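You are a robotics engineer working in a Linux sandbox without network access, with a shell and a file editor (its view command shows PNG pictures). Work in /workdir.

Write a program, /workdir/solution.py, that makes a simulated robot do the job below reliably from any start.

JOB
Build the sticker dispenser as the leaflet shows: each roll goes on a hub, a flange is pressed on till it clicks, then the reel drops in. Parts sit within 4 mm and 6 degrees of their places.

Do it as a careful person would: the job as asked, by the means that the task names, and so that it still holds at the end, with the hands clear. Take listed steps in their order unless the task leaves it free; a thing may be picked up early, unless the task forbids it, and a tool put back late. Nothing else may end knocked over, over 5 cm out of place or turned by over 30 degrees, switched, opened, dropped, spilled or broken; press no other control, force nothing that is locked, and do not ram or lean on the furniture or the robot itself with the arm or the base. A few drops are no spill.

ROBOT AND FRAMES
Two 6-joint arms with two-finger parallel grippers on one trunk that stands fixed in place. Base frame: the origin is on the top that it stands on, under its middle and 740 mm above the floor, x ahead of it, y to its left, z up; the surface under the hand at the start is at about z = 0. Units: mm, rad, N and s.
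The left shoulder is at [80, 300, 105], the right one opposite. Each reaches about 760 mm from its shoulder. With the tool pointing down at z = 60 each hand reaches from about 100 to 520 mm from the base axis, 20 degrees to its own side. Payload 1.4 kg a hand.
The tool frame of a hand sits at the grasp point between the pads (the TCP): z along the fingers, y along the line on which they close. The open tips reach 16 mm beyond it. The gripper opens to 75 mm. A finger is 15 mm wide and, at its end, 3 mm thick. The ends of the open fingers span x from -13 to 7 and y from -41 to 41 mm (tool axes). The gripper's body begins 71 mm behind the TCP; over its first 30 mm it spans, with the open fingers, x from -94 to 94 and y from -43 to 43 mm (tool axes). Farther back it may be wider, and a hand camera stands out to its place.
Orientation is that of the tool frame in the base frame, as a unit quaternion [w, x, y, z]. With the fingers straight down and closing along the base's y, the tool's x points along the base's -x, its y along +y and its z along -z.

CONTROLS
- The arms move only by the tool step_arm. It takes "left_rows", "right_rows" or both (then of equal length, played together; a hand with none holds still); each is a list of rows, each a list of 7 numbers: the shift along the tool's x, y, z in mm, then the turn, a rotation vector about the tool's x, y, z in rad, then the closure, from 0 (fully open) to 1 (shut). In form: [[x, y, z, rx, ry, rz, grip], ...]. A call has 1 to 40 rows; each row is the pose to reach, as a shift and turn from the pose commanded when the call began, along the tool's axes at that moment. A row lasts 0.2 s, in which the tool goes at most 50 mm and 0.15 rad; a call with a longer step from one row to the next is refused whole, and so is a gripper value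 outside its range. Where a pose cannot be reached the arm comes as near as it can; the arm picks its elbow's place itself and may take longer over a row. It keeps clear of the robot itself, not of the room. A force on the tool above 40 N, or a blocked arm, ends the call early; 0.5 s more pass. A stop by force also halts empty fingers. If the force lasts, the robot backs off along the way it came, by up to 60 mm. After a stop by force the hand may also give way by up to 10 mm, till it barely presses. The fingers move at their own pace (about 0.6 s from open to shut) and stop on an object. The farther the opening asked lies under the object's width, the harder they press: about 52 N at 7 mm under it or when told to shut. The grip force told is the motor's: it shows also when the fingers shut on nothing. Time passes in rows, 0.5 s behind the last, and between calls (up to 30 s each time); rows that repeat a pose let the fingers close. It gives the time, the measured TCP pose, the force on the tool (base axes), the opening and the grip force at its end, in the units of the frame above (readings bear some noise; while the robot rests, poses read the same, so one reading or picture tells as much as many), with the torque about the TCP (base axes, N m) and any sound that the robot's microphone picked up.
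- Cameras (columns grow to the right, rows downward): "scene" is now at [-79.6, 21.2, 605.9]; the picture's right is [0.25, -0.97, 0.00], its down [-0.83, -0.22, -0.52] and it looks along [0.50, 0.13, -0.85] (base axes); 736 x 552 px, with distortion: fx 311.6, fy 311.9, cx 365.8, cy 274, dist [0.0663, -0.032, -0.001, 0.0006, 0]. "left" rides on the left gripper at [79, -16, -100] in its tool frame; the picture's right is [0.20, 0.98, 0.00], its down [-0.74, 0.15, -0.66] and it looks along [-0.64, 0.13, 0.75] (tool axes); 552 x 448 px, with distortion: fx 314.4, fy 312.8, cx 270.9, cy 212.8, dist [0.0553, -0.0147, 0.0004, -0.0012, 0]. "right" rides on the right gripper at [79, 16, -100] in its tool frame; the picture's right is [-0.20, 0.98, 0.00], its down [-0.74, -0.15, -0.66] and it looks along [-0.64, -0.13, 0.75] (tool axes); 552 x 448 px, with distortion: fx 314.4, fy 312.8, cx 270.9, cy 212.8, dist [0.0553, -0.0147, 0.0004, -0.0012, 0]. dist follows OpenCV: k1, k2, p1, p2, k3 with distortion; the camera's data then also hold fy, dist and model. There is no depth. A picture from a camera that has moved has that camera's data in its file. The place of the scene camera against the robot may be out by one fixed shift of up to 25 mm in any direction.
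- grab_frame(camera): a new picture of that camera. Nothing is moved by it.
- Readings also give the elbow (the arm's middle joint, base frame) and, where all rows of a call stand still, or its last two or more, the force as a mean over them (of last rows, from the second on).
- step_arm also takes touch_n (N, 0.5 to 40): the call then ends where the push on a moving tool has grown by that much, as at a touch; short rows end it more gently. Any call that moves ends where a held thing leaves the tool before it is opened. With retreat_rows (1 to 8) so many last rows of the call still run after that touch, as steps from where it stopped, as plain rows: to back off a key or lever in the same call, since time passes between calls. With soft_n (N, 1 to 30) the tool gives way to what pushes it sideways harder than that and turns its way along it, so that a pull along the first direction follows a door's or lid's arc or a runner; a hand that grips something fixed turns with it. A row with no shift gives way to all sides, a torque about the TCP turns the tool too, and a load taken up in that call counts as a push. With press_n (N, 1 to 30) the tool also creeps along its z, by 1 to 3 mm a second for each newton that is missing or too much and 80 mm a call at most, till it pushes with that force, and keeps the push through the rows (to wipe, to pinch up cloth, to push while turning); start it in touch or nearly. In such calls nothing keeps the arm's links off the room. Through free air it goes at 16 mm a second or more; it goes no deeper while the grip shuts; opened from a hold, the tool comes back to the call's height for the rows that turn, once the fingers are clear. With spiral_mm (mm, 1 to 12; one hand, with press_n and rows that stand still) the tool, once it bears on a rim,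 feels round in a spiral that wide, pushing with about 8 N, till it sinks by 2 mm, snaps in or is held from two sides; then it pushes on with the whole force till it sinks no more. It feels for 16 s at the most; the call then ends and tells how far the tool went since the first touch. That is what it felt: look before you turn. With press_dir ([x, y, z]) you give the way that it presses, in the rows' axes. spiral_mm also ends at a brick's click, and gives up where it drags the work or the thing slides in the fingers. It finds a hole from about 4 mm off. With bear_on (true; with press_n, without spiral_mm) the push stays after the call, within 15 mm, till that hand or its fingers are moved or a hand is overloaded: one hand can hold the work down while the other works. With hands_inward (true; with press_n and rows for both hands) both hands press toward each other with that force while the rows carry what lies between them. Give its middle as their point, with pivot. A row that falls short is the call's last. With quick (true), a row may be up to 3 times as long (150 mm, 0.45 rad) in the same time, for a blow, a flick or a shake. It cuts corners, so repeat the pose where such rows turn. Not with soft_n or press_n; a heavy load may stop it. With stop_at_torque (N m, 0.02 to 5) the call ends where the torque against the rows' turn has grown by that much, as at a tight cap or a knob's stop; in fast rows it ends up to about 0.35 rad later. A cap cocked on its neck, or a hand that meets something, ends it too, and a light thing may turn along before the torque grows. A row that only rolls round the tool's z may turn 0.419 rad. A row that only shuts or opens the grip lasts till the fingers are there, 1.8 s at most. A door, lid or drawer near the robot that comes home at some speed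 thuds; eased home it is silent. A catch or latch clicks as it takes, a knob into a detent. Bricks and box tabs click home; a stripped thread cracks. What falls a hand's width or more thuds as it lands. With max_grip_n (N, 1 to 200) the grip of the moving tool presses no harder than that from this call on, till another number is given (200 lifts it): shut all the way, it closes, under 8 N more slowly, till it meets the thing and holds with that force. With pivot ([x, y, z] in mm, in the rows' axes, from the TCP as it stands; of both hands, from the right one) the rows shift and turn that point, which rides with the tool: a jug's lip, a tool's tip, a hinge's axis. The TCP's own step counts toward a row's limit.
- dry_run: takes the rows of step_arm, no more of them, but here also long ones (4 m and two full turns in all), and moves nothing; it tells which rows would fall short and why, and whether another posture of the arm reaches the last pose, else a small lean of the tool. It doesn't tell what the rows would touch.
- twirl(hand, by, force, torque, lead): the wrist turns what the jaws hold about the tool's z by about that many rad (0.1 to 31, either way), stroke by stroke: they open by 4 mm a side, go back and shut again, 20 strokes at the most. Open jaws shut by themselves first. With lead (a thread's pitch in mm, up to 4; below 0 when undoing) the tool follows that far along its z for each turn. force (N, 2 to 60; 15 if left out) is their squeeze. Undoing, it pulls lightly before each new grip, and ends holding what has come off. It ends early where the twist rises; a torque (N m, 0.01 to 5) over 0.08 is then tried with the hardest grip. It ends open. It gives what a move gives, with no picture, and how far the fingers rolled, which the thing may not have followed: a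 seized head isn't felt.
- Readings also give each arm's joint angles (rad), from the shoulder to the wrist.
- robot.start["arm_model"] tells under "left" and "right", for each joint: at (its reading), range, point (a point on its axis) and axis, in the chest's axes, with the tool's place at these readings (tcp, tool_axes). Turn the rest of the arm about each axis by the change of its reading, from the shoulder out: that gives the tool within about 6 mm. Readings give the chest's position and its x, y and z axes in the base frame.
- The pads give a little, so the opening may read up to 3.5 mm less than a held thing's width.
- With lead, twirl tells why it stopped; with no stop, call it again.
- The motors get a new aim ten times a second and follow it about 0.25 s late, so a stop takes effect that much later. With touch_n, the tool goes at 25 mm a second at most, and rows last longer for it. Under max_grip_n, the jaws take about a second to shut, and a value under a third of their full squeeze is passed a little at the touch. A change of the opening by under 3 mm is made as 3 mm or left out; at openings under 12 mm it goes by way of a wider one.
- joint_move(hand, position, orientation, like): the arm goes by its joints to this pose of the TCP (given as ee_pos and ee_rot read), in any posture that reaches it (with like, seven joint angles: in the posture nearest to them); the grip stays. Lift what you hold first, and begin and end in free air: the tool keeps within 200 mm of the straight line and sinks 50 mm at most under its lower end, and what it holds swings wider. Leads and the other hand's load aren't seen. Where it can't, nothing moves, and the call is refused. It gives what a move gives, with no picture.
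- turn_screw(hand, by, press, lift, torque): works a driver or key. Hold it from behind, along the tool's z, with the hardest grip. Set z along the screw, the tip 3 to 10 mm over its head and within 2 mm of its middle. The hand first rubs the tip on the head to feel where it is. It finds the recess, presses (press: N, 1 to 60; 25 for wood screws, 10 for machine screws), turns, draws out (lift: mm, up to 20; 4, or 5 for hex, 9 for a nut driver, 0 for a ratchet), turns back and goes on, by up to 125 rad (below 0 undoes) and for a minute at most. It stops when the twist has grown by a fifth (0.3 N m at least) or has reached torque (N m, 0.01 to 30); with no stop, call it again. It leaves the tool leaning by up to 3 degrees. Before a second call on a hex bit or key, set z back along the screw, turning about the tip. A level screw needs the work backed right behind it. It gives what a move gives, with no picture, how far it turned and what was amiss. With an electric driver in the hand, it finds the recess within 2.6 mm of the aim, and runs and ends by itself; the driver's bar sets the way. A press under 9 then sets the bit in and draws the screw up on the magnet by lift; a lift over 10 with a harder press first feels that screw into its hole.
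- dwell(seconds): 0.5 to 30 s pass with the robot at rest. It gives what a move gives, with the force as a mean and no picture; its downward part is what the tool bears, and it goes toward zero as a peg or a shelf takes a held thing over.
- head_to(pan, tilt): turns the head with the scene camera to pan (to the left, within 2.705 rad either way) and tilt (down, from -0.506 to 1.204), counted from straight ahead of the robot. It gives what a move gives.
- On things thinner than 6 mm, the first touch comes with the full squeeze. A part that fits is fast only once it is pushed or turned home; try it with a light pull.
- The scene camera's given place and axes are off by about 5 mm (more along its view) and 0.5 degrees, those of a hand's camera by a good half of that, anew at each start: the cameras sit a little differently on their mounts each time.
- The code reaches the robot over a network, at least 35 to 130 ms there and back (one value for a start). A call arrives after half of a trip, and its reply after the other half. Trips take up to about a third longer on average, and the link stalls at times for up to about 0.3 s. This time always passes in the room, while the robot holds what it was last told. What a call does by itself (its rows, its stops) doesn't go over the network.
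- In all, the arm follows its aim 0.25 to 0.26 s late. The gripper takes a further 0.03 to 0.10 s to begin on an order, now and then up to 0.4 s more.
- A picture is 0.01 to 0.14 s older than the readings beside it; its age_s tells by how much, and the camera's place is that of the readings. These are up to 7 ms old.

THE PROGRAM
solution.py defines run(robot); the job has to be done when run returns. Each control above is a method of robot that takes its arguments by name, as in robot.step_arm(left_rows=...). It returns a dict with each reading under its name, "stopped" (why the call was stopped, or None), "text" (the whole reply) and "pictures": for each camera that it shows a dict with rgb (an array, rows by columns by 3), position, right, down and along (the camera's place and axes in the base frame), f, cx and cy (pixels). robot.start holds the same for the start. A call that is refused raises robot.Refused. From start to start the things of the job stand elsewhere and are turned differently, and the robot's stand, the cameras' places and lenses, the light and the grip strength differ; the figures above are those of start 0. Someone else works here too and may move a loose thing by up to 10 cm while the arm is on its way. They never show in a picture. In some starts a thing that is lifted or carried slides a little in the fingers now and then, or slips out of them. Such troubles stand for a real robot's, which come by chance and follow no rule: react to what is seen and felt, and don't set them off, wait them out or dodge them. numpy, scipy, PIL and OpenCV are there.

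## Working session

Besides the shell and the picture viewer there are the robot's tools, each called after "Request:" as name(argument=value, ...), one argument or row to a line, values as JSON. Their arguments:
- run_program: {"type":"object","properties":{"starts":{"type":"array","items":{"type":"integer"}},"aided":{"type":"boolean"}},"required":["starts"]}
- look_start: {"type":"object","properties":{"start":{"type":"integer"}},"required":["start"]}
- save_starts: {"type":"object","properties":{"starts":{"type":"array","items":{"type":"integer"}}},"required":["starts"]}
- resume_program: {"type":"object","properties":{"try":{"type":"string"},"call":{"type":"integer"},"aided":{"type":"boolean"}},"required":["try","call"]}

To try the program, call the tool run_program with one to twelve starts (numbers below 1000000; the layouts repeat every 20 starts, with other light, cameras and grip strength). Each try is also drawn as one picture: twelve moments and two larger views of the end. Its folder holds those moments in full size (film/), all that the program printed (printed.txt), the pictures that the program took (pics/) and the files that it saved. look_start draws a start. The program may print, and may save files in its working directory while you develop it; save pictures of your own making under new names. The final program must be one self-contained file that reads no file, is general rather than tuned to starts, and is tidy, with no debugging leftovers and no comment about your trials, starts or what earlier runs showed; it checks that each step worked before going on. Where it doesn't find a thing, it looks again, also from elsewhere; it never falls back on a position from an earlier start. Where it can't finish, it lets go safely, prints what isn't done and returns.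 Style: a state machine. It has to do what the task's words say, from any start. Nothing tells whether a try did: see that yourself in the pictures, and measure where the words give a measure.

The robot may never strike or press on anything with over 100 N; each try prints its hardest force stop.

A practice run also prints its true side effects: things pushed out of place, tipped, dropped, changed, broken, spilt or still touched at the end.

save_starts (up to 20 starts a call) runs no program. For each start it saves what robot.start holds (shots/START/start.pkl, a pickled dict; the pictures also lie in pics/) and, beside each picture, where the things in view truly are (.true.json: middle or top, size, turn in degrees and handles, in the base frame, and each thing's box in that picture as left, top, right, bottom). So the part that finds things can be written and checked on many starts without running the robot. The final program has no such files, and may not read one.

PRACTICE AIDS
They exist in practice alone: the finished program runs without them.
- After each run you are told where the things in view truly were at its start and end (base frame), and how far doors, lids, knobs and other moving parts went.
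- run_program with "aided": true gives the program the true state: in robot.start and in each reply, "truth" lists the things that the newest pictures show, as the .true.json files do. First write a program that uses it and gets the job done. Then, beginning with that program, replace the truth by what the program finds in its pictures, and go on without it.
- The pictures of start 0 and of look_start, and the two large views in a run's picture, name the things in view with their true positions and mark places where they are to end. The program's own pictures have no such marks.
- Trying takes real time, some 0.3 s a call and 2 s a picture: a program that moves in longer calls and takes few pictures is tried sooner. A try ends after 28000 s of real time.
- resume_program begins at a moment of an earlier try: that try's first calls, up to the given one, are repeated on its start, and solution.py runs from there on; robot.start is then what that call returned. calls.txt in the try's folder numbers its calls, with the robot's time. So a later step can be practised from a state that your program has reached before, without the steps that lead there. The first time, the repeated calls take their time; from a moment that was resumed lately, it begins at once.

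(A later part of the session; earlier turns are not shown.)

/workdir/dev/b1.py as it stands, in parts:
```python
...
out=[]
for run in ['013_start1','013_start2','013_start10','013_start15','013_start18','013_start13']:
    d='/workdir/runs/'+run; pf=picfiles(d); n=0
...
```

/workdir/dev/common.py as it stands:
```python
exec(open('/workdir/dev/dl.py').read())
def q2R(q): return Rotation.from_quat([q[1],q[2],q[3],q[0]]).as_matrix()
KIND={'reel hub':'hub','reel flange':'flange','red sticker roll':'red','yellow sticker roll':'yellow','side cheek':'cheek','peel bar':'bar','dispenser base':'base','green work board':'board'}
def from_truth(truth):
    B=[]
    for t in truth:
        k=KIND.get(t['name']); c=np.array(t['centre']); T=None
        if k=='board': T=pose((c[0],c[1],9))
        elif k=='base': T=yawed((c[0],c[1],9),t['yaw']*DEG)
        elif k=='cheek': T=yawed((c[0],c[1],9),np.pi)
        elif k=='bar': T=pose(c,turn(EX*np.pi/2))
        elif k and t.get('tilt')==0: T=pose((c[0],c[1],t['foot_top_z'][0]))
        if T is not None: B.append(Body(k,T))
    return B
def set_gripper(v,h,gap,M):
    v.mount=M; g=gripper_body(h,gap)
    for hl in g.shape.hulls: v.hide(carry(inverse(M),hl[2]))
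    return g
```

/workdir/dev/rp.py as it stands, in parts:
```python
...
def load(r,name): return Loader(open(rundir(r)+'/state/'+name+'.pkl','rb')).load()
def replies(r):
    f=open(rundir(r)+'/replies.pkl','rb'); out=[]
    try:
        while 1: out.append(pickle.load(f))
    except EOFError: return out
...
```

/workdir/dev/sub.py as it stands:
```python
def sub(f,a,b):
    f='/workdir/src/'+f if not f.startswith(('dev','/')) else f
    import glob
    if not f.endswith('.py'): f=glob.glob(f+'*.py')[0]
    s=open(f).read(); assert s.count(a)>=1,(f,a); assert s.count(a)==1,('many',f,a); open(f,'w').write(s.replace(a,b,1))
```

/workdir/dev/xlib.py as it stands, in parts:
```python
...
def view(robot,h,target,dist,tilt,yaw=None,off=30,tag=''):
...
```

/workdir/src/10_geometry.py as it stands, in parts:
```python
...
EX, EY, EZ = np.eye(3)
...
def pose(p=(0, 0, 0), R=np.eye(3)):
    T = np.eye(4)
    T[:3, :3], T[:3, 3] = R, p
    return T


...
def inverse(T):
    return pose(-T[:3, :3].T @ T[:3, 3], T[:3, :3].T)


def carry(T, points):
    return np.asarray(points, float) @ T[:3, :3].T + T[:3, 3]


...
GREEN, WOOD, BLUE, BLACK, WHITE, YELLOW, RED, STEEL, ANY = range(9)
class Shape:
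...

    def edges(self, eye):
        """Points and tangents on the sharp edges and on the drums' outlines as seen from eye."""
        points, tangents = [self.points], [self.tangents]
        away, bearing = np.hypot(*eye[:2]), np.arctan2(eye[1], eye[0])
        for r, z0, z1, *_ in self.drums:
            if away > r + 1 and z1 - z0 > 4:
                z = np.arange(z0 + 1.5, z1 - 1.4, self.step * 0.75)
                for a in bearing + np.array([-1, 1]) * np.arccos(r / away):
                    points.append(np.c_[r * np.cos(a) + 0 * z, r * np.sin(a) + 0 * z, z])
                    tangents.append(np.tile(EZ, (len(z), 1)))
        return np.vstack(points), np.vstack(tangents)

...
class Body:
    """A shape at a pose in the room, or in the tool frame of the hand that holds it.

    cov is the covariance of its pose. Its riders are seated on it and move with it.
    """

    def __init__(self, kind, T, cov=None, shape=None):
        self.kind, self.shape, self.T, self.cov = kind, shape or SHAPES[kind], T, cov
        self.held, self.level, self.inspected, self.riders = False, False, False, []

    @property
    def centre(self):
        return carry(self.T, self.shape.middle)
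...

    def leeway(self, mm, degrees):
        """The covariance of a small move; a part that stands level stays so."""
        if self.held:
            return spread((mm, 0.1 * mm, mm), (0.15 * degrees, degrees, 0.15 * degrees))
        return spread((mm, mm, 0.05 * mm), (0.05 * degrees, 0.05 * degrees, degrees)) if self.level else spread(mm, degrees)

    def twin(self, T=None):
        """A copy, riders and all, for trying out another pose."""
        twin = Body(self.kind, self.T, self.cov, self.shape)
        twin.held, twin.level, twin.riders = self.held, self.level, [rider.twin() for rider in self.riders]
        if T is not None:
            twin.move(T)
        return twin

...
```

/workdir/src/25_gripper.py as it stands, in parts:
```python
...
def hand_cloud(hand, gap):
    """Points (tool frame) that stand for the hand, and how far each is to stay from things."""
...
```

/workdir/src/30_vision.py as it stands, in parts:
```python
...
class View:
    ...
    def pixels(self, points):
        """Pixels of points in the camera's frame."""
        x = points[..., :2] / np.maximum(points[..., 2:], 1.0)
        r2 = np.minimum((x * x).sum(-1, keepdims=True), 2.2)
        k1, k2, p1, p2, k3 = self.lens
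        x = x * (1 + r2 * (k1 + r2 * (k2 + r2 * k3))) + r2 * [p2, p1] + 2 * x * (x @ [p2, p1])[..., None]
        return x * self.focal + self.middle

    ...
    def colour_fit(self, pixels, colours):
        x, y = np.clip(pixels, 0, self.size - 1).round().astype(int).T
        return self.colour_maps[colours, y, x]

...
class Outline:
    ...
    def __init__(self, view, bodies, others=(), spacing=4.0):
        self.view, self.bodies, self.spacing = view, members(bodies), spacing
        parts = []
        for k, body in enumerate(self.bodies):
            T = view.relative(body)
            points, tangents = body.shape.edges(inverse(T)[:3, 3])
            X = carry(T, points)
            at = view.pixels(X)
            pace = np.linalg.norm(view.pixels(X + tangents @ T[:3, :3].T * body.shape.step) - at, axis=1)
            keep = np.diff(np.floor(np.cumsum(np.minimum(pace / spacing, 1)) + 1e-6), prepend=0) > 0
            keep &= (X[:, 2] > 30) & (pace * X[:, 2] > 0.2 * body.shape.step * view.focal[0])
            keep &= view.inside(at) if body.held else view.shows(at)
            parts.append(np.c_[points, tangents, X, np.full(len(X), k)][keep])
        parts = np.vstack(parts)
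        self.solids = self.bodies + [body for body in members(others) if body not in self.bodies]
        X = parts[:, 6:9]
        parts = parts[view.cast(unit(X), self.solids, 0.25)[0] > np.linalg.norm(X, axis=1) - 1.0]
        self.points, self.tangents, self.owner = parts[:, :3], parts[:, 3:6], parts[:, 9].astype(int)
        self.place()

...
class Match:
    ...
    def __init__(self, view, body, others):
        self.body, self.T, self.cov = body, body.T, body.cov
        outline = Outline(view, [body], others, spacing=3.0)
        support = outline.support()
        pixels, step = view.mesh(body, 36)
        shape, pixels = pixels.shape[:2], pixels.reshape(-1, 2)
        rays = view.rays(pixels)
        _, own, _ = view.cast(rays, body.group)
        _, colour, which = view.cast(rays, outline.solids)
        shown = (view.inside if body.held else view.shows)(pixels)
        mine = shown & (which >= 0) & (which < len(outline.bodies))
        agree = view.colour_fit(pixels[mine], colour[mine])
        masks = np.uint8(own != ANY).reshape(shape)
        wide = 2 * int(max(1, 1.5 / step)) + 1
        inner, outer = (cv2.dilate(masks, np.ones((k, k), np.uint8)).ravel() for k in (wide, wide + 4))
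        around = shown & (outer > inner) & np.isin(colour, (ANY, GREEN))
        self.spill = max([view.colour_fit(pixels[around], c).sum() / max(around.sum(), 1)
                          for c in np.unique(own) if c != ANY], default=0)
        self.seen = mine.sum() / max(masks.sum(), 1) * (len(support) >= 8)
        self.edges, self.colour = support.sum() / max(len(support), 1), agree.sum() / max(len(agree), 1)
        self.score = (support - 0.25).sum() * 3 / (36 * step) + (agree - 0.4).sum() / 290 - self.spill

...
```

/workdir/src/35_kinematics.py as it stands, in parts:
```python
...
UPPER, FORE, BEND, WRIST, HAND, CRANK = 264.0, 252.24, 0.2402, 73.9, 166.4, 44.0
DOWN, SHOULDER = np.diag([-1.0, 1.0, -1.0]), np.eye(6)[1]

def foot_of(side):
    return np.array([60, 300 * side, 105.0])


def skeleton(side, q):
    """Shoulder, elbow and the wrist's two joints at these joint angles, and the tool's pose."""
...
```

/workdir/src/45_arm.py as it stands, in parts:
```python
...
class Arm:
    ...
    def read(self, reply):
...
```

```bash
cd /workdir && cat solution.py | tail -60; cat dev/rp.py; python3 - <<'E'
import pickle,collections,re
D=pickle.load(open('runs/016_start18/dry.pkl','rb'))
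c=collections.Counter(re.sub(r'[-\d.]+','#',t) for g,t in D)
for k,v in c.most_common(12): print(v,k[:400])
E
```

```text
    points = foot_of(side) + np.cumsum(np.vstack([20 * EX, links]), 0) @ heading.T
    R = heading @ turn(EY * pitches[2]) @ turn(-EX * side * (q[4] - np.pi / 2)) @ turn(-EZ * side * q[5])
    return points, pose(points[3] + R @ [CRANK, 0, HAND], R)


def joint_angles(side, T):
    """The joint angles for tool poses (any number of them); NaN where the arm is too short."""
    R = T[..., :3, :3]
    x, y, z = np.moveaxis(T[..., :3, 3] - R @ [CRANK, 0, HAND] - foot_of(side), -1, 0)
    heading = np.arctan2(y, x)
    c, s = np.cos(heading)[..., None], np.sin(heading)[..., None]
    out, across = c * R[..., 0, :] + s * R[..., 1, :], c * R[..., 1, :] - s * R[..., 0, :]
    pitch = (np.arctan2(out[..., 2], R[..., 2, 2]) + 1) % (2 * np.pi) - 1
    u, v = np.hypot(x, y) - 20 - WRIST * np.sin(pitch), z - WRIST * np.cos(pitch)
    cosine = (u * u + v * v - UPPER ** 2 - FORE ** 2) / (2 * UPPER * FORE)
    elbow = np.arccos(np.where(abs(cosine) <= 1, cosine, np.nan))
    lean = np.arctan2(u, v) - np.arctan2(FORE * np.sin(elbow), UPPER + FORE * np.cos(elbow))
    return np.stack([-side * heading, lean, elbow + BEND, pitch - lean - elbow - BEND,
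                     np.pi / 2 + side * np.arcsin(np.clip(across[..., 2], -1, 1)),
                     -side * np.arctan2(across[..., 0], across[..., 1])], -1)


def slack(q):
    """How far joint angles are from their ends, and the elbow from being straight; below 0 out of reach."""
    room = np.minimum(np.minimum(q - LOW, HIGH - q).min(-1), q[..., 2] - BEND - 0.25)
    return np.nan_to_num(room, nan=-1.0)


def tilted(p, heading, tilt):
    """A tool pose with the fingers down, then tipped forward by tilt, then turned to a heading."""
    return pose(p, turn(EZ * heading) @ turn(-EY * tilt) @ DOWN)


def arm_balls(side, q):
    """Centres and radii of a chain of balls that covers an arm."""
    points, T = skeleton(side, q)
    chain = np.vstack([foot_of(side) * [1, 1, 0.2], points, carry(T, [(-44, 0, -90), (-10, 0, -20)])])
    return chain, np.array([52, 50, 58, 44, 44, 68, 58])


import pickle
def run(robot):
    rng=np.random.default_rng(1); out=[]
    q=np.array(robot.start['left_joint angles'])[[0,1,3,4,5,6]]; T=skeleton(1,q)[1]
    r=robot.joint_move(hand='left',position=T[:3,3].tolist(),like=np.insert(q,2,0).tolist(),orientation=np.roll(Rotation.from_matrix(T[:3,:3]).as_quat(),1).tolist())
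    while len(out)<1300:
        far=len(out)>=1000
        h=rng.uniform(-1.7,1.3); rad=rng.uniform(120,400) if far else rng.uniform(100,290)
        if far: h=rng.uniform(-1.9,-0.9)
        p=foot_of(1)*[1,1,0]+turn(EZ*h)@(rad,0,rng.uniform(0,130) if not far else rng.uniform(0,260))
        R=turn(EZ*h)@turn(np.r_[rng.normal(0,0.35,2),0])@DOWN@turn(EZ*rng.uniform(-2,2))
        G=pose(p,R); g=joint_angles(1,G)
        if slack(g)<0.04 or (carry(G,[(-88,45,-70),(-88,-45,-70),(0,45,-70),(0,-45,-70)])[:,2]).min()<3: continue
        rows=[]
        for f in (0.25,0.5,0.75,1):
            D=inverse(T)@skeleton(1,q+(g-q)*f)[1]; rows.append([*D[:3,3].tolist(),*turn_vector(D[:3,:3]).tolist(),0])
        try: t=robot.dry_run(left_rows=rows)['text']
        except robot.Refused as e: t='REFUSED '+str(e)
        out.append((g,t))
    pickle.dump(out,open('dry.pkl','wb'))
"""offline replay helpers"""
exec(open('/workdir/dev/common.py').read())
RESUME=None
_src=open('/workdir/dev/debug.py').read()
exec(_src[:_src.index('def checkpoint')])
def note(*a): print(*[round(float(x),2) if isinstance(x,(float,np.floating)) else x for x in a])
def checkpoint(j): pass
def rundir(r): return r if '/' in str(r) else sorted(glob.glob('/workdir/runs/%s*'%r))[0]
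def picfiles(r): return sorted(f for f in glob.glob(rundir(r)+'/pics/*.png') if not os.path.basename(f).startswith('000'))
class Off:
    Refused=RuntimeError
    def __init__(s): s.pic=None
    def grab_frame(s,camera): return {'pictures':{camera:s.pic}}
DBG['robot']=Off()
def load(r,name): return Loader(open(rundir(r)+'/state/'+name+'.pkl','rb')).load()
def replies(r):
    f=open(rundir(r)+'/replies.pkl','rb'); out=[]
    try:
        while 1: out.append(pickle.load(f))
    except EOFError: return out
VIEWS=[]
_init=View.__init__
def _spy(self,p): _init(self,p); VIEWS[:]=[self]
View.__init__=_spy
def relook(r,call,run=True):
    name=('look%04d' if os.path.exists(rundir(r)+'/state/look%04d.pkl'%call) else 'over%04d')%call
    eyes,arm,k=load(r,name); DBG['robot'].pic=loadpic(picfiles(r)[k-1])
    if not run: return eyes,arm
    seen=eyes.look(arm) if arm else eyes.overview()
    return eyes,arm,VIEWS[0],seen
def show(eyes,view,s=1.5,txt=None,crop=None):
    b=[x for x in eyes.room.bodies if x.kind!='leaflet']+view.load
    im=draw(view,Outline(view,b),s=s,extra=None)
    if crop: h,w=im.shape[:2]; im=im[int(crop[1]*h):int(crop[3]*h),int(crop[0]*w):int(crop[2]*w)].copy()
    if txt: cv2.putText(im,txt,(5,18),0,0.55,(0,255,255),2)
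    return im
990 every row is in reach
183 left hand would fall short: row # (row #: the arm would meet the robot's body; short by # mm and # rad; no clear posture reaches the last pose from here; it does with the tool turned by [#, #, #] rad about the base axes)
88 left hand would fall short: row # (row #: the arm would meet the robot's body; short by # mm and # rad; no clear posture reaches the last pose from here)
15 left hand would fall short: row # (row #: joint # at its end (# is at the shoulder); short by # mm and # rad; another posture of the arm reaches the last pose)
5 left hand would fall short: row #, # (row #: the arm would meet the robot's body; short by # mm and # rad; no clear posture reaches the last pose from here)
5 left hand would fall short: row # (row #: joint # at its end (# is at the shoulder); short by # mm and # rad; no clear posture reaches the last pose from here; it does with the tool turned by [#, #, #] rad about the base axes)
4 left hand would fall short: row # (row #: the arm would meet the robot's body; short by # mm and # rad; another posture of the arm reaches the last pose)
4 left hand would fall short: row # (row #: joint # at its end (# is at the shoulder); short by # mm and # rad; no clear posture reaches the last pose from here)
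3 left hand would fall short: row #, # (row #: the arm would meet the robot's body; short by # mm and # rad; no clear posture reaches the last pose from here; it does with the tool turned by [#, #, #] rad about the base axes)
2 left hand would fall short: row #, # (row #: the arm would meet the robot's body; short by # mm and # rad; another posture of the arm reaches the last pose)
1 left hand would fall short: row # (row #: joint #, # at its end (# is at the shoulder); short by # mm and # rad; another posture of the arm reaches the last pose)
```

```bash
cd /workdir && cat dev/common.py | head -40; cat > dev/k2.py <<'E'
exec(open('/workdir/dev/common.py').read())
import pickle,re
D=pickle.load(open('runs/016_start18/dry.pkl','rb'))
G=np.array([g for g,t in D]); bad=np.array(["robot's body" in t for g,t in D]); ok=np.array([t.startswith('every') for g,t in D])
short=np.array([float((re.findall(r'short by ([\d.]+) mm',t)or[0])[0]) for g,t in D])
P=np.array([skeleton(1,g)[1][:3,3] for g in G]); rad=np.hypot(*(P-foot_of(1))[:,:2].T)
print('bad',bad.sum())
for lo in range(100,400,20):
    m=(rad>=lo)&(rad<lo+20); print(lo,m.sum(),bad[m].sum(), bad[m][:].mean().round(2), 'near',bad[:1000][m[:1000]].sum(),'far',bad[1000:][m[1000:]].sum())
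for g,t in [d for d,b in zip(D,bad) if b][:10]: print(g.round(2), skeleton(1,g)[1][:3,3].round(), t[28:140])
E
python3 dev/k2.py
```

```text
exec(open('/workdir/dev/dl.py').read())
def q2R(q): return Rotation.from_quat([q[1],q[2],q[3],q[0]]).as_matrix()
KIND={'reel hub':'hub','reel flange':'flange','red sticker roll':'red','yellow sticker roll':'yellow','side cheek':'cheek','peel bar':'bar','dispenser base':'base','green work board':'board'}
def from_truth(truth):
    B=[]
    for t in truth:
        k=KIND.get(t['name']); c=np.array(t['centre']); T=None
        if k=='board': T=pose((c[0],c[1],9))
        elif k=='base': T=yawed((c[0],c[1],9),t['yaw']*DEG)
        elif k=='cheek': T=yawed((c[0],c[1],9),np.pi)
        elif k=='bar': T=pose(c,turn(EX*np.pi/2))
        elif k and t.get('tilt')==0: T=pose((c[0],c[1],t['foot_top_z'][0]))
        if T is not None: B.append(Body(k,T))
    return B
def set_gripper(v,h,gap,M):
    v.mount=M; g=gripper_body(h,gap)
    for hl in g.shape.hulls: v.hide(carry(inverse(M),hl[2]))
    return g
bad 285
100 97 62 0.64 near 62 far 0
120 159 64 0.4 near 53 far 11
140 146 36 0.25 near 28 far 8
160 119 15 0.13 near 8 far 7
180 139 13 0.09 near 7 far 6
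200 115 12 0.1 near 7 far 5
220 108 6 0.06 near 5 far 1
240 129 13 0.1 near 8 far 5
260 113 10 0.09 near 5 far 5
280 68 17 0.25 near 6 far 11
300 28 15 0.54 near 0 far 15
320 26 11 0.42 near 0 far 11
340 15 4 0.27 near 0 far 4
360 21 6 0.29 near 0 far 6
380 17 1 0.06 near 0 far 1
[ 1.82 -0.15  2.24  1.1   1.62 -1.17] [ 58. 100.  60.] row 4 (row 4: the arm would meet the robot's body; short by 27.0 mm and 0.227 rad; no clear posture reaches the 
[-0.04 -0.64  2.51  1.31  1.05 -0.05] [125. 222.  84.] row 4 (row 4: the arm would meet the robot's body; short by 23.0 mm and 0.035 rad; no clear posture reaches the 
[-0.63 -0.14  2.34  1.17  1.37 -0.09] [175. 348.  49.] row 4 (row 4: the arm would meet the robot's body; short by 4.0 mm and 0.017 rad; no clear posture reaches the l
[ 1.13 -0.46  2.52  0.97  1.24 -0.53] [ 88. 164.  37.] row 4 (row 4: the arm would meet the robot's body; short by 44.0 mm and 0.209 rad; no clear posture reaches the 
[ 0.47 -0.82  2.62  0.78  1.64 -0.16] [220. 240.  62.] row 4 (row 4: the arm would meet the robot's body; short by 37.0 mm and 0.14 rad; no clear posture reaches the l
[ 0.42 -0.92  2.78  0.81  1.9  -0.52] [209. 315.  34.] row 4 (row 4: the arm would meet the robot's body; short by 51.0 mm and 0.209 rad; no clear posture reaches the 
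[ 0.82 -0.58  2.69  0.94  1.84  0.41] [149. 246.  11.] row 4 (row 4: the arm would meet the robot's body; short by 48.0 mm and 0.087 rad; no clear posture reaches the 
[ 0.86 -0.93  2.99  0.53  1.28  1.46] [ 99. 116.  12.] row 4 (row 4: the arm would meet the robot's body; short by 37.0 mm and 0.105 rad; no clear posture reaches the 
[-0.33 -0.73  2.69  0.93  1.72 -0.02] [155. 360.  22.] row 3, 4 (row 3: the arm would meet the robot's body; short by 4.0 mm and 0.0 rad; no clear posture reaches the 
[ 0.7  -0.49  2.65  1.02  1.09  0.12] [ 69. 185.  35.] row 4 (row 4: the arm would meet the robot's body; short by 24.0 mm and 0.052 rad; no clear posture reaches the 
```

```bash
cd /workdir && cat >> dev/k2.py <<'E'
def seg(P,a,b):
    t=np.clip((P-a)@(b-a)/((b-a)@(b-a)),0,1); return np.linalg.norm(P-a-t[:,None]*(b-a),axis=1)
pts,rr=hand_cloud('left',75)
F=[]
for g in G:
    S,T=skeleton(1,g); X=carry(T,pts)
    links=np.vstack([np.linspace(S[1],S[2],8),S[3]]); 
    post=seg(X,foot_of(1)*[1,1,0],foot_of(1))-rr
    upper=seg(X,S[0],S[1])-rr
    mast=seg(X,np.zeros(3),EZ*600)-rr
    mast2=seg(links,np.zeros(3),EZ*600)
    F.append([post.min(),upper.min(),mast.min(),mast2.min(),seg(S[2:],S[0],S[1]).min(),seg(S[2:],foot_of(1)*[1,1,0],foot_of(1)).min()])
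F=np.array(F); use=bad|ok
print('mins among ok', F[ok].min(0).round(), np.percentile(F[ok],2,axis=0).round())
for th in [(40,40,40),(50,50,50),(60,60,60),(70,70,70),(80,80,80),(60,60,100),(60,60,120)]:
    pred=(F[:,:3]<th).any(1); print(th,'missed',(bad&~pred).sum(),'false',(ok&pred).sum())
pred=(F[:,:3]<(60,60,60)).any(1)
for k in np.flatnonzero(bad&~pred)[:25]: print(G[k].round(2),P[k].round(),F[k].round(),short[k])
E
python3 dev/k2.py | tail -34
```

```text
[ 1.13 -0.46  2.52  0.97  1.24 -0.53] [ 88. 164.  37.] row 4 (row 4: the arm would meet the robot's body; short by 44.0 mm and 0.209 rad; no clear posture reaches the 
[ 0.47 -0.82  2.62  0.78  1.64 -0.16] [220. 240.  62.] row 4 (row 4: the arm would meet the robot's body; short by 37.0 mm and 0.14 rad; no clear posture reaches the l
[ 0.42 -0.92  2.78  0.81  1.9  -0.52] [209. 315.  34.] row 4 (row 4: the arm would meet the robot's body; short by 51.0 mm and 0.209 rad; no clear posture reaches the 
[ 0.82 -0.58  2.69  0.94  1.84  0.41] [149. 246.  11.] row 4 (row 4: the arm would meet the robot's body; short by 48.0 mm and 0.087 rad; no clear posture reaches the 
[ 0.86 -0.93  2.99  0.53  1.28  1.46] [ 99. 116.  12.] row 4 (row 4: the arm would meet the robot's body; short by 37.0 mm and 0.105 rad; no clear posture reaches the 
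[-0.33 -0.73  2.69  0.93  1.72 -0.02] [155. 360.  22.] row 3, 4 (row 3: the arm would meet the robot's body; short by 4.0 mm and 0.0 rad; no clear posture reaches the 
[ 0.7  -0.49  2.65  1.02  1.09  0.12] [ 69. 185.  35.] row 4 (row 4: the arm would meet the robot's body; short by 24.0 mm and 0.052 rad; no clear posture reaches the 
mins among ok [ 46.  25. -24.  24.  91. 107.] [ 59.  40.  21.  82. 133. 152.]
(40, 40, 40) missed 54 false 68
(50, 50, 50) missed 38 false 139
(60, 60, 60) missed 19 false 244
(70, 70, 70) missed 9 false 333
(80, 80, 80) missed 4 false 420
(60, 60, 100) missed 13 false 344
(60, 60, 120) missed 9 false 395
[ 1.75 -0.39  2.78  0.26  2.45  0.26] [146.  99.  26.] [ 67.  80.  68. 140. 143. 169.] 51.0
[-0.38  0.22  2.37  1.23  2.   -0.75] [114. 426.  41.] [ 87.  72. 373. 354. 180. 211.] 13.0
[1.15 0.07 2.23 1.46 1.85 1.77] [116. 187.  44.] [ 83.  77.  61. 178. 191. 233.] 16.0
[-0.51 -0.05  2.35  1.31  1.64 -1.4 ] [135. 405.  42.] [ 86.  67. 362. 310. 180. 212.] 4.0
[-1.06 -0.01  2.32  1.17  1.72  0.76] [129. 410.  30.] [ 98.  86. 374. 321. 195. 227.] 5.0
[0.62 0.   2.3  1.28 1.34 0.61] [115. 185.  57.] [ 85.  70. 154. 280. 191. 225.] 5.0
[-1.75 -0.27  2.6   0.87  1.14  1.02] [139. 449.  27.] [ 96.  85. 400. 260. 153. 173.] 8.0
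[1.03 0.01 2.26 1.26 1.51 0.84] [ 91. 167.  48.] [ 95.  81. 107. 206. 199. 235.] 12.0
[-1.43 -0.49  2.67  0.87  1.38  0.99] [145. 417.  16.] [ 74.  63. 376. 202. 136. 154.] 14.0
[ 1.29 -0.22  2.48  1.06  1.16 -1.31] [ 70. 164.  15.] [ 85.  68.  87. 162. 168. 191.] 38.0
[-0.98 -0.27  2.39  1.17  1.69  0.73] [136. 397.  48.] [ 88.  70. 339. 260. 182. 208.] 6.0
[0.68 0.2  2.24 1.37 1.52 0.84] [116. 201.  47.] [ 72.  69. 132. 271. 196. 237.] 6.0
[-1.12 -0.43  2.56  0.99  1.32 -1.57] [127. 441.  20.] [ 93.  76. 391. 221. 156. 175.] 5.0
[ 2.43 -0.35  2.45  0.95  2.   -1.18] [ -3. 107.  71.] [127. 109.  66. 199. 183. 205.] 10.0
[ 1.26 -0.09  2.47  0.97  1.6  -0.86] [136. 187.   4.] [ 91.  80. 119. 160. 177. 201.] 11.0
[ 2.31 -0.31  2.7   0.71  2.17 -0.91] [ 62. 120.  26.] [ 98.  86.  82. 192. 139. 159.] 5.0
[ 1.56 -0.79  2.8   0.69  1.75  1.45] [ 49. 120.  18.] [ 88.  72.  88. 198. 115. 131.] 34.0
[ 1.18 -0.2   2.45  1.02  1.31 -1.15] [112. 164.  16.] [ 95.  78. 115. 179. 178. 202.] 10.0
[ 1.48 -0.51  2.57  0.96  1.66  0.88] [ 54. 160.  31.] [ 80.  62. 104. 172. 156. 174.] 23.0
```

```bash
cd /workdir && cat > dev/k3.py <<'E'
exec(open('/workdir/dev/common.py').read())
import pickle,re
D=pickle.load(open('runs/016_start18/dry.pkl','rb'))
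G=np.array([g for g,t in D]); bad=np.array(["robot's body" in t for g,t in D]); ok=np.array([t.startswith('every') for g,t in D])
short=np.array([float((re.findall(r'short by ([\d.]+) mm',t)or[0])[0]) for g,t in D])
SK=[skeleton(1,g) for g in G]; T=np.array([s[1] for s in SK]); S=np.array([s[0] for s in SK])
def seg(P,a,b):
    d=b-a; t=np.clip(((P-a)*d).sum(-1)/((d*d).sum(-1)),0,1); return np.linalg.norm(P-a-t[...,None]*d,axis=-1)
tool={'tcp':(0,0,0),'tipL':(0,40,10),'tipR':(0,-40,10),'f':(-20,0,-40),'fL':(-20,50,-40),'fR':(-20,-50,-40),'rail':(-44,0,-80),'railb':(-80,0,-80),'motor':(-44,0,-125),'w':(-44,0,-166),'cam':(85,-16,-108)}
X={k:T[:,:3,:3]@np.array(v,float)+T[:,:3,3] for k,v in tool.items()}
X['w1']=S[:,2]; X['fore']=(S[:,1]+3*S[:,2])/4
f=foot_of(1); n=len(G); one=lambda p:np.tile(p,(n,1)).astype(float)
segs={'post':(one(f*[1,1,0]),one(f)),'upper':(S[:,0],S[:,1]),'mast':(one([0,0,0]),one([0,0,600])),'plate':(one([60,230,0]),one([60,370,0])),'beam':(one([0,-300,0]),one([0,300,0])),'beam2':(one([60,-300,0]),one([60,300,0])),'beam3':(one([0,-300,105]),one([0,300,105])),'mast2':(one([0,0,0]),one([-90,0,600]))}
feat={(a,b):seg(X[a],*segs[b]) for a in X for b in segs if not(a in('fore',) and b=='upper')}
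pred=np.zeros(n,bool)
for it in range(8):
    best=None
    for k,v in feat.items():
        for th in range(20,220,3):
            p=pred|(v<th); c=3*(bad&~p).sum()+ (ok&p).sum()*(4 if it<3 else 1.5)
            if best is None or c<best[0]: best=(c,k,th,p)
    pred=best[3]; print(best[1:3],'missed',(bad&~pred).sum(),'false',(ok&pred).sum())
E
python3 dev/k3.py
```

```text
(('f', 'mast2'), 113) missed 192 false 9
(('cam', 'upper'), 59) missed 120 false 12
(('rail', 'upper'), 116) missed 65 false 19
(('motor', 'beam3'), 101) missed 39 false 32
(('f', 'plate'), 113) missed 30 false 38
(('f', 'upper'), 101) missed 27 false 38
(('f', 'beam3'), 35) missed 24 false 38
(('cam', 'post'), 74) missed 21 false 38
```

```bash
cd /workdir && cat >> dev/k3.py <<'E'
from scipy.optimize import minimize
def model(p):
    balls=[(p[0:3],p[3]),(p[4:7],p[7]),(p[8:11],p[11])]
    caps=[(one([0,0,0]),one([p[15],0,600]),p[12]),(S[:,0],S[:,1],p[13]),(one(f*[1,1,0]),one(f),p[14]),(one([p[16],-300,p[17]]),one([p[16],300,p[17]]),p[18])]
    return np.array([seg(T[:,:3,:3]@c+T[:,:3,3],a,b)-r-s for c,r in balls for a,b,s in caps]).min(0)
def loss(p):
    m=model(p)
    return (3*np.log1p(np.exp(np.clip(m[bad]/4,-30,8))).sum()+np.log1p(np.exp(np.clip(-m[ok]/4,-30,8))).sum())
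p0=np.array([-20,0,-40,55,-44,0,-100,65,85,-16,-108,15,55,48,48,-90,0,105,40.])
r=minimize(loss,p0,method='Powell',options=dict(maxiter=12)); p=r.x; print(p.round(),r.fun)
m=model(p)
for th in (0,5,10,15,20): print(th,'missed',(bad&(m>th)).sum(),'false',(ok&(m<th)).sum())
for k in np.flatnonzero(bad&(m>10)): print(G[k].round(2),T[k,:3,3].round(),m[k].round(),short[k])
E
python3 dev/k3.py | tail -22
```

```text
(('motor', 'beam3'), 101) missed 39 false 32
(('f', 'plate'), 113) missed 30 false 38
(('f', 'upper'), 101) missed 27 false 38
(('f', 'beam3'), 35) missed 24 false 38
(('cam', 'post'), 74) missed 21 false 38
[ -24.    3.  -47.   66.  -51.   -4.  -86.   67.   86.  -22. -116.    9.   64.   52.   68. -267.    2.   20.   34.] 376.3683350050991
0 missed 19 false 76
5 missed 12 false 109
10 missed 11 false 154
15 missed 6 false 200
20 missed 4 false 248
[-0.38  0.22  2.37  1.23  2.   -0.75] [114. 426.  41.] 15.0 13.0
[1.15 0.07 2.23 1.46 1.85 1.77] [116. 187.  44.] 12.0 16.0
[-0.51 -0.05  2.35  1.31  1.64 -1.4 ] [135. 405.  42.] 11.0 4.0
[-1.06 -0.01  2.32  1.17  1.72  0.76] [129. 410.  30.] 25.0 5.0
[0.62 0.   2.3  1.28 1.34 0.61] [115. 185.  57.] 13.0 5.0
[-1.75 -0.27  2.6   0.87  1.14  1.02] [139. 449.  27.] 23.0 8.0
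[1.03 0.01 2.26 1.26 1.51 0.84] [ 91. 167.  48.] 25.0 12.0
[0.68 0.2  2.24 1.37 1.52 0.84] [116. 201.  47.] 11.0 6.0
[-1.12 -0.43  2.56  0.99  1.32 -1.57] [127. 441.  20.] 14.0 5.0
[ 1.26 -0.09  2.47  0.97  1.6  -0.86] [136. 187.   4.] 21.0 11.0
[ 1.18 -0.2   2.45  1.02  1.31 -1.15] [112. 164.  16.] 18.0 10.0
```

```bash
cd /workdir && cat dev/b2.py | head -30; cat dev/dl.py | head -40; grep -h "press\|snap" runs/013_start2/notes.txt | cut -c1-150 | head -16; grep -h -B6 -A3 "left the tool" runs/013_start1/notes.txt | cut -c1-220 | head -30
```

```text
exec(open('/workdir/dev/rp.py').read())
D=pickle.load(open('/workdir/dev/barviews.pkl','rb'))
def get(e):
    run,c,k,T,M,hid,bodies,BT,name,gap,load=e
    v=View(loadpic(picfiles('/workdir/runs/'+run)[k-1])); v.T,v.mount,v.hidden=T,M,hid
    v.load=[gripper_body(name,gap)]
    for kk,TT in load: b=Body(kk,TT); b.held=True; v.load.append(b)
    others=[Body('board',BT)]+[Body(a,b) for a,b in bodies]+v.load
    return v,Body('bar',BT@pose(BAR_REST,turn(EX*np.pi/2))),others
if __name__=='__main__':
  crops=[];rows=[]
  for e in D:
    v,bar,others=get(e)
    m=Match(v,bar,others)
    if m.seen<0.3: continue
    ray=unit(bar.centre-v.centre)
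    for s in (-1,1):
        p=carry(bar.T,(0,0,s*97)); px=v.project(p); dist=np.linalg.norm(p-v.centre)
        if v.inside(px,25) and v.shows(px) and dist<260 and v.cast(unit(carry(inverse(v.T),p))[None],others)[0][0]>dist-10:
            h=int(20*314/dist); im=draw(v,Outline(v,[bar],others,spacing=5),s=4,extra=None)
            H,W=im.shape[:2]; cx,cy=W-1-px[0]*4,H-1-px[1]*4
            crops.append((dist,cv2.resize(cv2.getRectSubPix(im,(8*h,8*h),(float(cx),float(cy))),(200,200))))
    t=bar.twin(); t.cov=spread((0.3,6,0.2),0.2); f=fit(v,t,others)
    rows.append((m.seen,np.linalg.norm(bar.centre-v.centre),np.arccos(abs(ray@bar.axis))/DEG,m.edges,m.colour,(f.body.centre-bar.centre)@bar.axis,np.sqrt(f.cov[1,1])))
  rows=np.array(rows); np.set_printoptions(precision=2); print(len(rows)); print(rows[np.argsort(rows[:,2])][::3])
  crops.sort(key=lambda c:c[0]); grid([c[1] for c in crops[::max(1,len(crops)//24)]][:24],8,'/workdir/pics/a.png')
import glob,json,pickle,sys,os,time
for f in sorted(glob.glob('/workdir/src/[0-9]*.py')): exec(compile(open(f).read(),f,'exec'))
def loadpic(f):
    j=json.load(open(f[:-4]+'.json')); j['rgb']=cv2.imread(f)[...,::-1].copy(); return j
def draw(view,outline=None,s=2,gain=1.3,rot=None,extra=None):
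    im=cv2.convertScaleAbs(cv2.resize(view.rgb[...,::-1],None,fx=s,fy=s,interpolation=cv2.INTER_CUBIC),alpha=gain)
    for o in ([outline] if not isinstance(outline,list) else outline):
        if o is None or not len(o): continue
        for p,g in zip(o.at,o.support()):
            cv2.circle(im,tuple(((p+0.5)*s*16-8).astype(int)),18,(0,255,0) if g>0.45 else (255,0,255),-1,cv2.LINE_AA,4)
    if view.size[0]<600 and rot is not False: im=im[::-1,::-1].copy()
    if extra: cv2.putText(im,extra,(5,18),0,0.55,(0,255,255),2)
    return im
def grid(ims,cols,out):
    h=max(i.shape[0] for i in ims); w=max(i.shape[1] for i in ims)
    W=np.zeros((h*((len(ims)+cols-1)//cols),w*cols,3),np.uint8)
    for k,im in enumerate(ims): W[(k//cols)*h:(k//cols)*h+im.shape[0],(k%cols)*w:(k%cols)*w+im.shape[1]]=im
    cv2.imwrite(out,W)
np.set_printoptions(precision=2,suppress=True,linewidth=200)
def plot(series,lo,hi,w=800,h=170,title=''):
    im=np.full((h,w,3),255,np.uint8); cols=[(255,0,0),(0,0,255),(0,150,0),(0,0,0),(200,0,200)]
    Y=lambda y:(h-1-(np.asarray(y)-lo)/(hi-lo)*(h-1))
    st=10**np.floor(np.log10((hi-lo)/2.01))
    for g in np.arange(np.ceil(lo/st)*st,hi,st): cv2.line(im,(0,int(Y(g))),(w,int(Y(g))),(210,210,210) if abs(g)>1e-9 else (120,120,120))
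    for y,c in zip(series,cols):
        p=np.c_[np.linspace(2,w-3,len(y)),Y(y)].astype(np.int32); cv2.polylines(im,[p],False,c,1,cv2.LINE_AA)
    cv2.putText(im,title+' grid %g'%st,(3,12),0,.45,(0,0,0)); cv2.rectangle(im,(0,0),(w-1,h-1),(0,0,0)); return im
[195 311s] == press (285/361)
[196 313s] press 9 None 0.14 [-4.3  7.   4. ] [-0.1 -0.1  1.5] [ 0.  -0.1  0. ]
[197 314s] press 16 None -1.08 [-2.7  5.4 10.6] [1.7 0.5 1.2] [-0.1 -0.1  0.3]
[198 316s] REPLY step_arm None heard: snap
[198 316s] press 21 None -2.55 [-0.5 -0.4 19.6] [ 0.2 -0.3  1.5] [-0.2 -0.1 -0.1]
[313 480s] == press (479/577)
[314 482s] press 9 None 1.32 [-0.6  1.5  7.7] [ 2.8 -1.4  0.4] [-0.5 -0.6  0.1]
[315 483s] press 16 None -0.56 [-0.4  0.1 13.2] [ 0.9 -1.   2. ] [-0.1 -0.5 -0.2]
[316 484s] REPLY step_arm None heard: snap
[316 484s] press 21 None -1.5 [-1.6  0.9 18.9] [ 3.1 -1.7  1.1] [-0.4 -0.7  0.1]
[280 424s] take miss 36.0 [ 0.8 -0.7  1.2] [-0.3 -0.2  0.4]
[282 428s] at grasp [-0.  -0.6 -0.4]
[283 429s] gap 10.8 11 51.0
[285 430s]   look 102 l [-0.3 -0.1 -0.8] [ 0.5 -0.  -0. ] Bb bar[-2.5 -1.5 -5.6]
[285 430s] == bring (459/560)
[285 430s] travel left 3
[286 433s] REPLY step_arm stopped in row 4 (left hand): the held thing left the tool; the commanded pose is now the measured one stopped in row 4 (left hand): the held thing left the tool; the commanded pose is now the m
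[286 433s] TROUBLE the bar has slipped in the fingers
[286 433s] == recover (461/563)
[289 438s] travel left 1
```

```bash
cd /workdir && cat > dev/k4.py <<'E'
exec(open('/workdir/dev/rp.py').read())
R=replies('013_start18')
for k,(n,kw,r) in enumerate(R):
    t=r.get('text','')
    if 'reach' in t or r.get('stopped'):
        print(k+1,n,[l for l in t.splitlines() if 'reach' in l or 'stopped' in l][0][:420])
E
python3 dev/k4.py | head -8; grep -n "REFUSED" runs/01*/notes.txt | cut -c1-250 | head -5; sed -n 275,290p runs/013_start1/calls.txt | cut -c1-100
```

```text
146 step_arm left hand out of reach, approached as far as the arm can: row 2 (row 2: the arm would meet the robot's body; short by 5.0 mm and 0.0 rad)
147 step_arm left hand out of reach, approached as far as the arm can: row 1 (row 1: the arm would meet the robot's body; short by 7.0 mm and 0.0 rad)
148 step_arm left hand out of reach, approached as far as the arm can: row 1 (row 1: the arm would meet the robot's body; short by 8.0 mm and 0.017 rad)
149 step_arm left hand out of reach, approached as far as the arm can: row 1 (row 1: the arm would meet the robot's body; short by 7.0 mm and 0.017 rad)
308 step_arm stopped in row 17 (right hand): the force on the tool passed its limit at 40 N (the readings are from after the stop); the commanded pose is now the measured one
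runs/013_start13/notes.txt:372:[326 503s] REFUSED step_arm row 1 steps farther than a row can; nothing moved
275 417.5 s step_arm
276 419.7 s step_arm
277 419.7 s grab_frame
278 420.4 s grab_frame
279 424.0 s step_arm
280 424.0 s grab_frame
281 426.8 s step_arm
282 427.6 s step_arm
283 428.8 s step_arm
284 430.3 s step_arm
285 430.3 s grab_frame
286 433.2 s step_arm
287 435.2 s dwell
288 436.4 s step_arm
289 438.3 s step_arm
290 443.6 s step_arm
```

```bash
cd /workdir && python3 - <<'E'
import re,glob,numpy as np
np.set_printoptions(precision=1,suppress=True,linewidth=200)
for key in ('at grasp','align','take miss 36.0'):
    V=[]
    for f in glob.glob('runs/01[1-3]*/notes.txt'):
        for l in open(f):
            if '] '+key in l:
                V.append((np.linalg.norm(np.array(re.findall(r'\[([^\]]*)\]',l)[1].split(),float)),f[5:16],l[:10]))
    V.sort(); a=np.array([v[0] for v in V]); print(key,len(a),np.percentile(a,[50,75,90,95]),[(round(v[0],1),)+v[1:] for v in V[-6:]])
E
grep -h "entered" runs/013_start{1,2,10,15}/notes.txt | cut -c1-70 | awk '{printf "%s %s/%s | ", $4,$5,$7} END {print ""}'
```

```text
at grasp 92 [1.1 1.3 1.8 2.3] [(np.float64(2.2), '013_start1/', '[123 199s]'), (np.float64(2.3), '011_start9/', '[93 162s] '), (np.float64(2.4), '013_start2/', '[159 251s]'), (np.float64(2.6), '013_start13', '[171 271s]'), (np.float64(3.0), '011_start9/', '[24 58s] a'), (np.float64(33.6), '013_start18', '[149 255s]')]
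align 161 [ 1.2  2.4 63.8 80.5] [(np.float64(81.7), '011_start9/', '[140 246s]'), (np.float64(83.2), '011_start9/', '[144 264s]'), (np.float64(83.4), '011_start9/', '[148 282s]'), (np.float64(86.6), '013_start13', '[314 488s]'), (np.float64(87.7), '013_start13', '[316 493s]'), (np.float64(94.6), '011_start9/', '[151 295s]')]
take miss 36.0 92 [3.2 4.4 6.  7. ] [(np.float64(6.7), '013_start1/', '[45 90s] t'), (np.float64(7.4), '013_start10', '[151 250s]'), (np.float64(7.5), '011_start18', '[73 145s] '), (np.float64(7.7), '013_start15', '[43 91s] t'), (np.float64(9.1), '013_start15', '[20 50s] t'), (np.float64(11.9), '011_start9/', '[121 202s]')]
0 8.23/14.0 | 0 6.72/14.0 | 0 3.7/10 | 0 61.15/66.0 | 0 16.07/22.0 | 0 15.43/24 | 0 2.3/10 | 0 58.92/66.0 | 0 16.06/22.0 | 0 15.91/24 | 0 10.09/16 | 0 6.85/14.0 | 0 0.87/0.0 | 0 1.03/0.0 | 0 7.18/14.0 | 0 9.79/10 | 1 9.85/10 | 2 9.88/10 | 3 9.88/10 | 4 2.92/10 | 0 58.18/66.0 | 0 15.04/22.0 | 0 16.94/24 | 0 9.48/10 | 1 9.54/10 | 2 1.25/10 | 0 59.35/66.0 | 0 14.81/22.0 | 0 16.4/24 | 0 14.54/16 | 1 7.16/16 | 0 6.88/14.0 | 0 7.97/14.0 | 0 59.36/66.0 | 0 22.47/22.0 | 1 14.8/22.0 | 0 -0.21/0.0 | 0 15.54/24 | 0 3.44/10 | 0 58.21/66.0 | 0 15.29/22.0 | 0 17.24/24 | 0 5.8/16 | 0 7.85/16 | 0 6.77/16 | 0 6.26/14.0 | 0 0.83/0.0 | 0 8.45/14.0 | 0 57.89/66.0 | 0 15.84/22.0 | 0 14.39/24 | 0 9.96/10 | 1 3.24/10 | 0 58.58/66.0 | 0 15.91/22.0 | 0 -0.09/0.0 | 0 16.28/24 | 0 8.44/16 | 
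```

```bash
cd /workdir && cat dev/sub.py && cat > /tmp/e1.py <<'E'
exec(open('/workdir/dev/sub.py').read())
# ---- geometry
sub('10','''    def edges(self, eye):
        """Points and tangents on the sharp edges and on the drums' outlines as seen from eye."""
        points, tangents = [self.points], [self.tangents]
        away, bearing = np.hypot(*eye[:2]), np.arctan2(eye[1], eye[0])
        for r, z0, z1, *_ in self.drums:
            if away > r + 1 and z1 - z0 > 4:''','''    def edges(self, eye, longest=np.inf):
        """Points and tangents on the sharp edges and on the drums' outlines as seen from eye."""
        points, tangents = [self.points], [self.tangents]
        away, bearing = np.hypot(*eye[:2]), np.arctan2(eye[1], eye[0])
        for r, z0, z1, *_ in self.drums:
            if away > r + 1 and 4 < z1 - z0 < longest:''')
sub('10','''    cov is the covariance of its pose. Its riders are seated on it and move with it.
''','''    cov is the covariance of its pose. A level body stands flat, a snug one sits in a holder, and
    an inspected one has been seen from near by. Its riders are seated on it and move with it.
''')
sub('10','''        self.held, self.level, self.inspected, self.riders = False, False, False, []
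''','''        self.held = self.level = self.snug = self.inspected = False
        self.riders = []
''')
sub('10','''    def leeway(self''','''    def edges(self, eye):
        """The bar's shaft mirrors what is around it, so where that will do it is known by its collars alone."""
        return self.shape.edges(eye, 100 if self.snug or self.held else np.inf)

    def leeway(self''')
sub('10','''        twin.held, twin.level, twin.riders = self.held, self.level, [rider.twin() for rider in self.riders]
''','''        twin.held, twin.level, twin.snug = self.held, self.level, self.snug
        twin.riders = [rider.twin() for rider in self.riders]
''')
# ---- vision
sub('30','body.shape.edges(inverse(T)[:3, 3])','body.edges(inverse(T)[:3, 3])')
sub('30','''        agree = view.colour_fit(pixels[mine], colour[mine])
''','''        agree = view.colour_fit(pixels[mine], np.where(body.held & (colour == WHITE), STEEL, colour)[mine])
''')
# ---- kinematics
sub('35','''def tilted(''','''def from_segment(points, a, b):
    along = np.clip(((points - a) * (b - a)).sum(-1) / ((b - a) ** 2).sum(-1), 0, 1)
    return np.linalg.norm(points - a - along[..., None] * (b - a), axis=-1)


def elbow_room(q):
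    """How far the hand is from its own arm and from the mast, by the wide measure that the robot goes by."""
    flat = np.nan_to_num(q).reshape(-1, 6)
    pitches = np.cumsum(flat[:, 1:4], 1) - [0, BEND, 0]
    links = np.stack([np.sin(pitches), 0 * pitches, np.cos(pitches)], 2) * [[UPPER], [FORE], [WRIST]]
    R = Rotation.from_euler('YXZ', np.c_[pitches[:, 2], np.pi / 2 - flat[:, 4], -flat[:, 5]]).as_matrix()
    balls = np.moveaxis(R @ (HAND_BALLS[:, :3] + [CRANK, 0, HAND]).T, 2, 0) + links.sum(1) + 20 * EX
    c, s = np.cos(flat[:, 0]), np.sin(flat[:, 0])
    mast = [np.stack([c * x - s * y, s * x + c * y, z + 0 * c], 1) for x, y, z in MAST - foot_of(1)]
    room = np.min([from_segment(balls, 20 * EX, 20 * EX + links[:, 0]) - 52,
                   from_segment(balls, 0 * EZ, -105 * EZ) - 68, from_segment(balls, *mast) - 64], axis=0)
    return (room - HAND_BALLS[:, 3:]).min(0).reshape(q.shape[:-1])


def tilted(''')
sub('35','''DOWN, SHOULDER =''','''HAND_BALLS = np.array([(-24, 3, -47, 66), (-51, -4, -86, 67), (86, -22, -116, 9)], float)
MAST = np.array([(0, 0, 0), (-200, 0, 600)], float)
DOWN, SHOULDER =''')
E
python3 /tmp/e1.py && cat > /tmp/t.py <<'E'
exec(open('/workdir/dev/common.py').read())
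D=pickle.load(open('runs/016_start18/dry.pkl','rb'))
G=np.array([g for g,t in D]); bad=np.array(["robot's body" in t for g,t in D]); ok=np.array([t.startswith('every') for g,t in D])
m=elbow_room(G)
for th in (-10,-5,0,5,10,15,20): print(th,'missed',(bad&(m>th)).sum(),'false',(ok&(m<th)).sum())
t=time.time(); [elbow_room(G[:72].reshape(3,24,6)) for _ in range(100)]; print((time.time()-t)*10,'ms')
print(elbow_room(PARKED),elbow_room(FOLDED),[elbow_room(np.r_[a,FOLDED[1:]]).round() for a in (0.5,1,1.3,1.6)])
exec(open('/workdir/dev/rp.py').read())
R=replies('013_start18')
for k in (143,145,146,147,148): q=np.array(R[k][2]['left_joint angles'])[[0,1,3,4,5,6]]; print(q,elbow_room(q))
for run in ('013_start1/','013_start10','013_start2','013_start15'):
  R=replies('/workdir/runs/'+run)
  print(run,[np.sort(elbow_room(np.array([np.array(r[2][h+'_joint angles'])[[0,1,3,4,5,6]] for r in R if h+'_joint angles' in r[2]])))[[0,10,30]] for h in SIDE])
E
python3 /tmp/t.py
```

```text
def sub(f,a,b):
    f='/workdir/src/'+f if not f.startswith(('dev','/')) else f
    import glob
    if not f.endswith('.py'): f=glob.glob(f+'*.py')[0]
    s=open(f).read(); assert s.count(a)>=1,(f,a); assert s.count(a)==1,('many',f,a); open(f,'w').write(s.replace(a,b,1))
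-10 missed 68 false 16
-5 missed 45 false 44
0 missed 26 false 74
5 missed 22 false 115
10 missed 19 false 159
15 missed 10 false 203
20 missed 6 false 250
0.33359527587890625 ms
100.56516354739097 100.56516354739097 [np.float64(101.0), np.float64(101.0), np.float64(94.0), np.float64(15.0)]
[ 0.3 -0.4  2.4  1.   1.6 -0. ] 4.603525771991826
[ 0.3 -0.4  2.4  1.   1.6 -0. ] 3.866938015811286
[ 0.3 -0.4  2.4  1.   1.6 -0. ] 3.866938015811286
[ 0.3 -0.4  2.4  1.   1.6 -0. ] 3.866938015811286
[ 0.3 -0.4  2.4  1.   1.6 -0. ] 3.866938015811286
013_start1/ [array([40.6, 79.7, 87.5]), array([11.9, 91.2, 99.4])]
013_start10 [array([21.3, 43.6, 62.5]), array([12.6, 72.9, 98.7])]
013_start2 [array([24.5, 98.8, 99. ]), array([17.5, 69.2, 72.3])]
013_start15 [array([21.8, 56.8, 61.2]), array([ 6.3, 89. , 99. ])]
```

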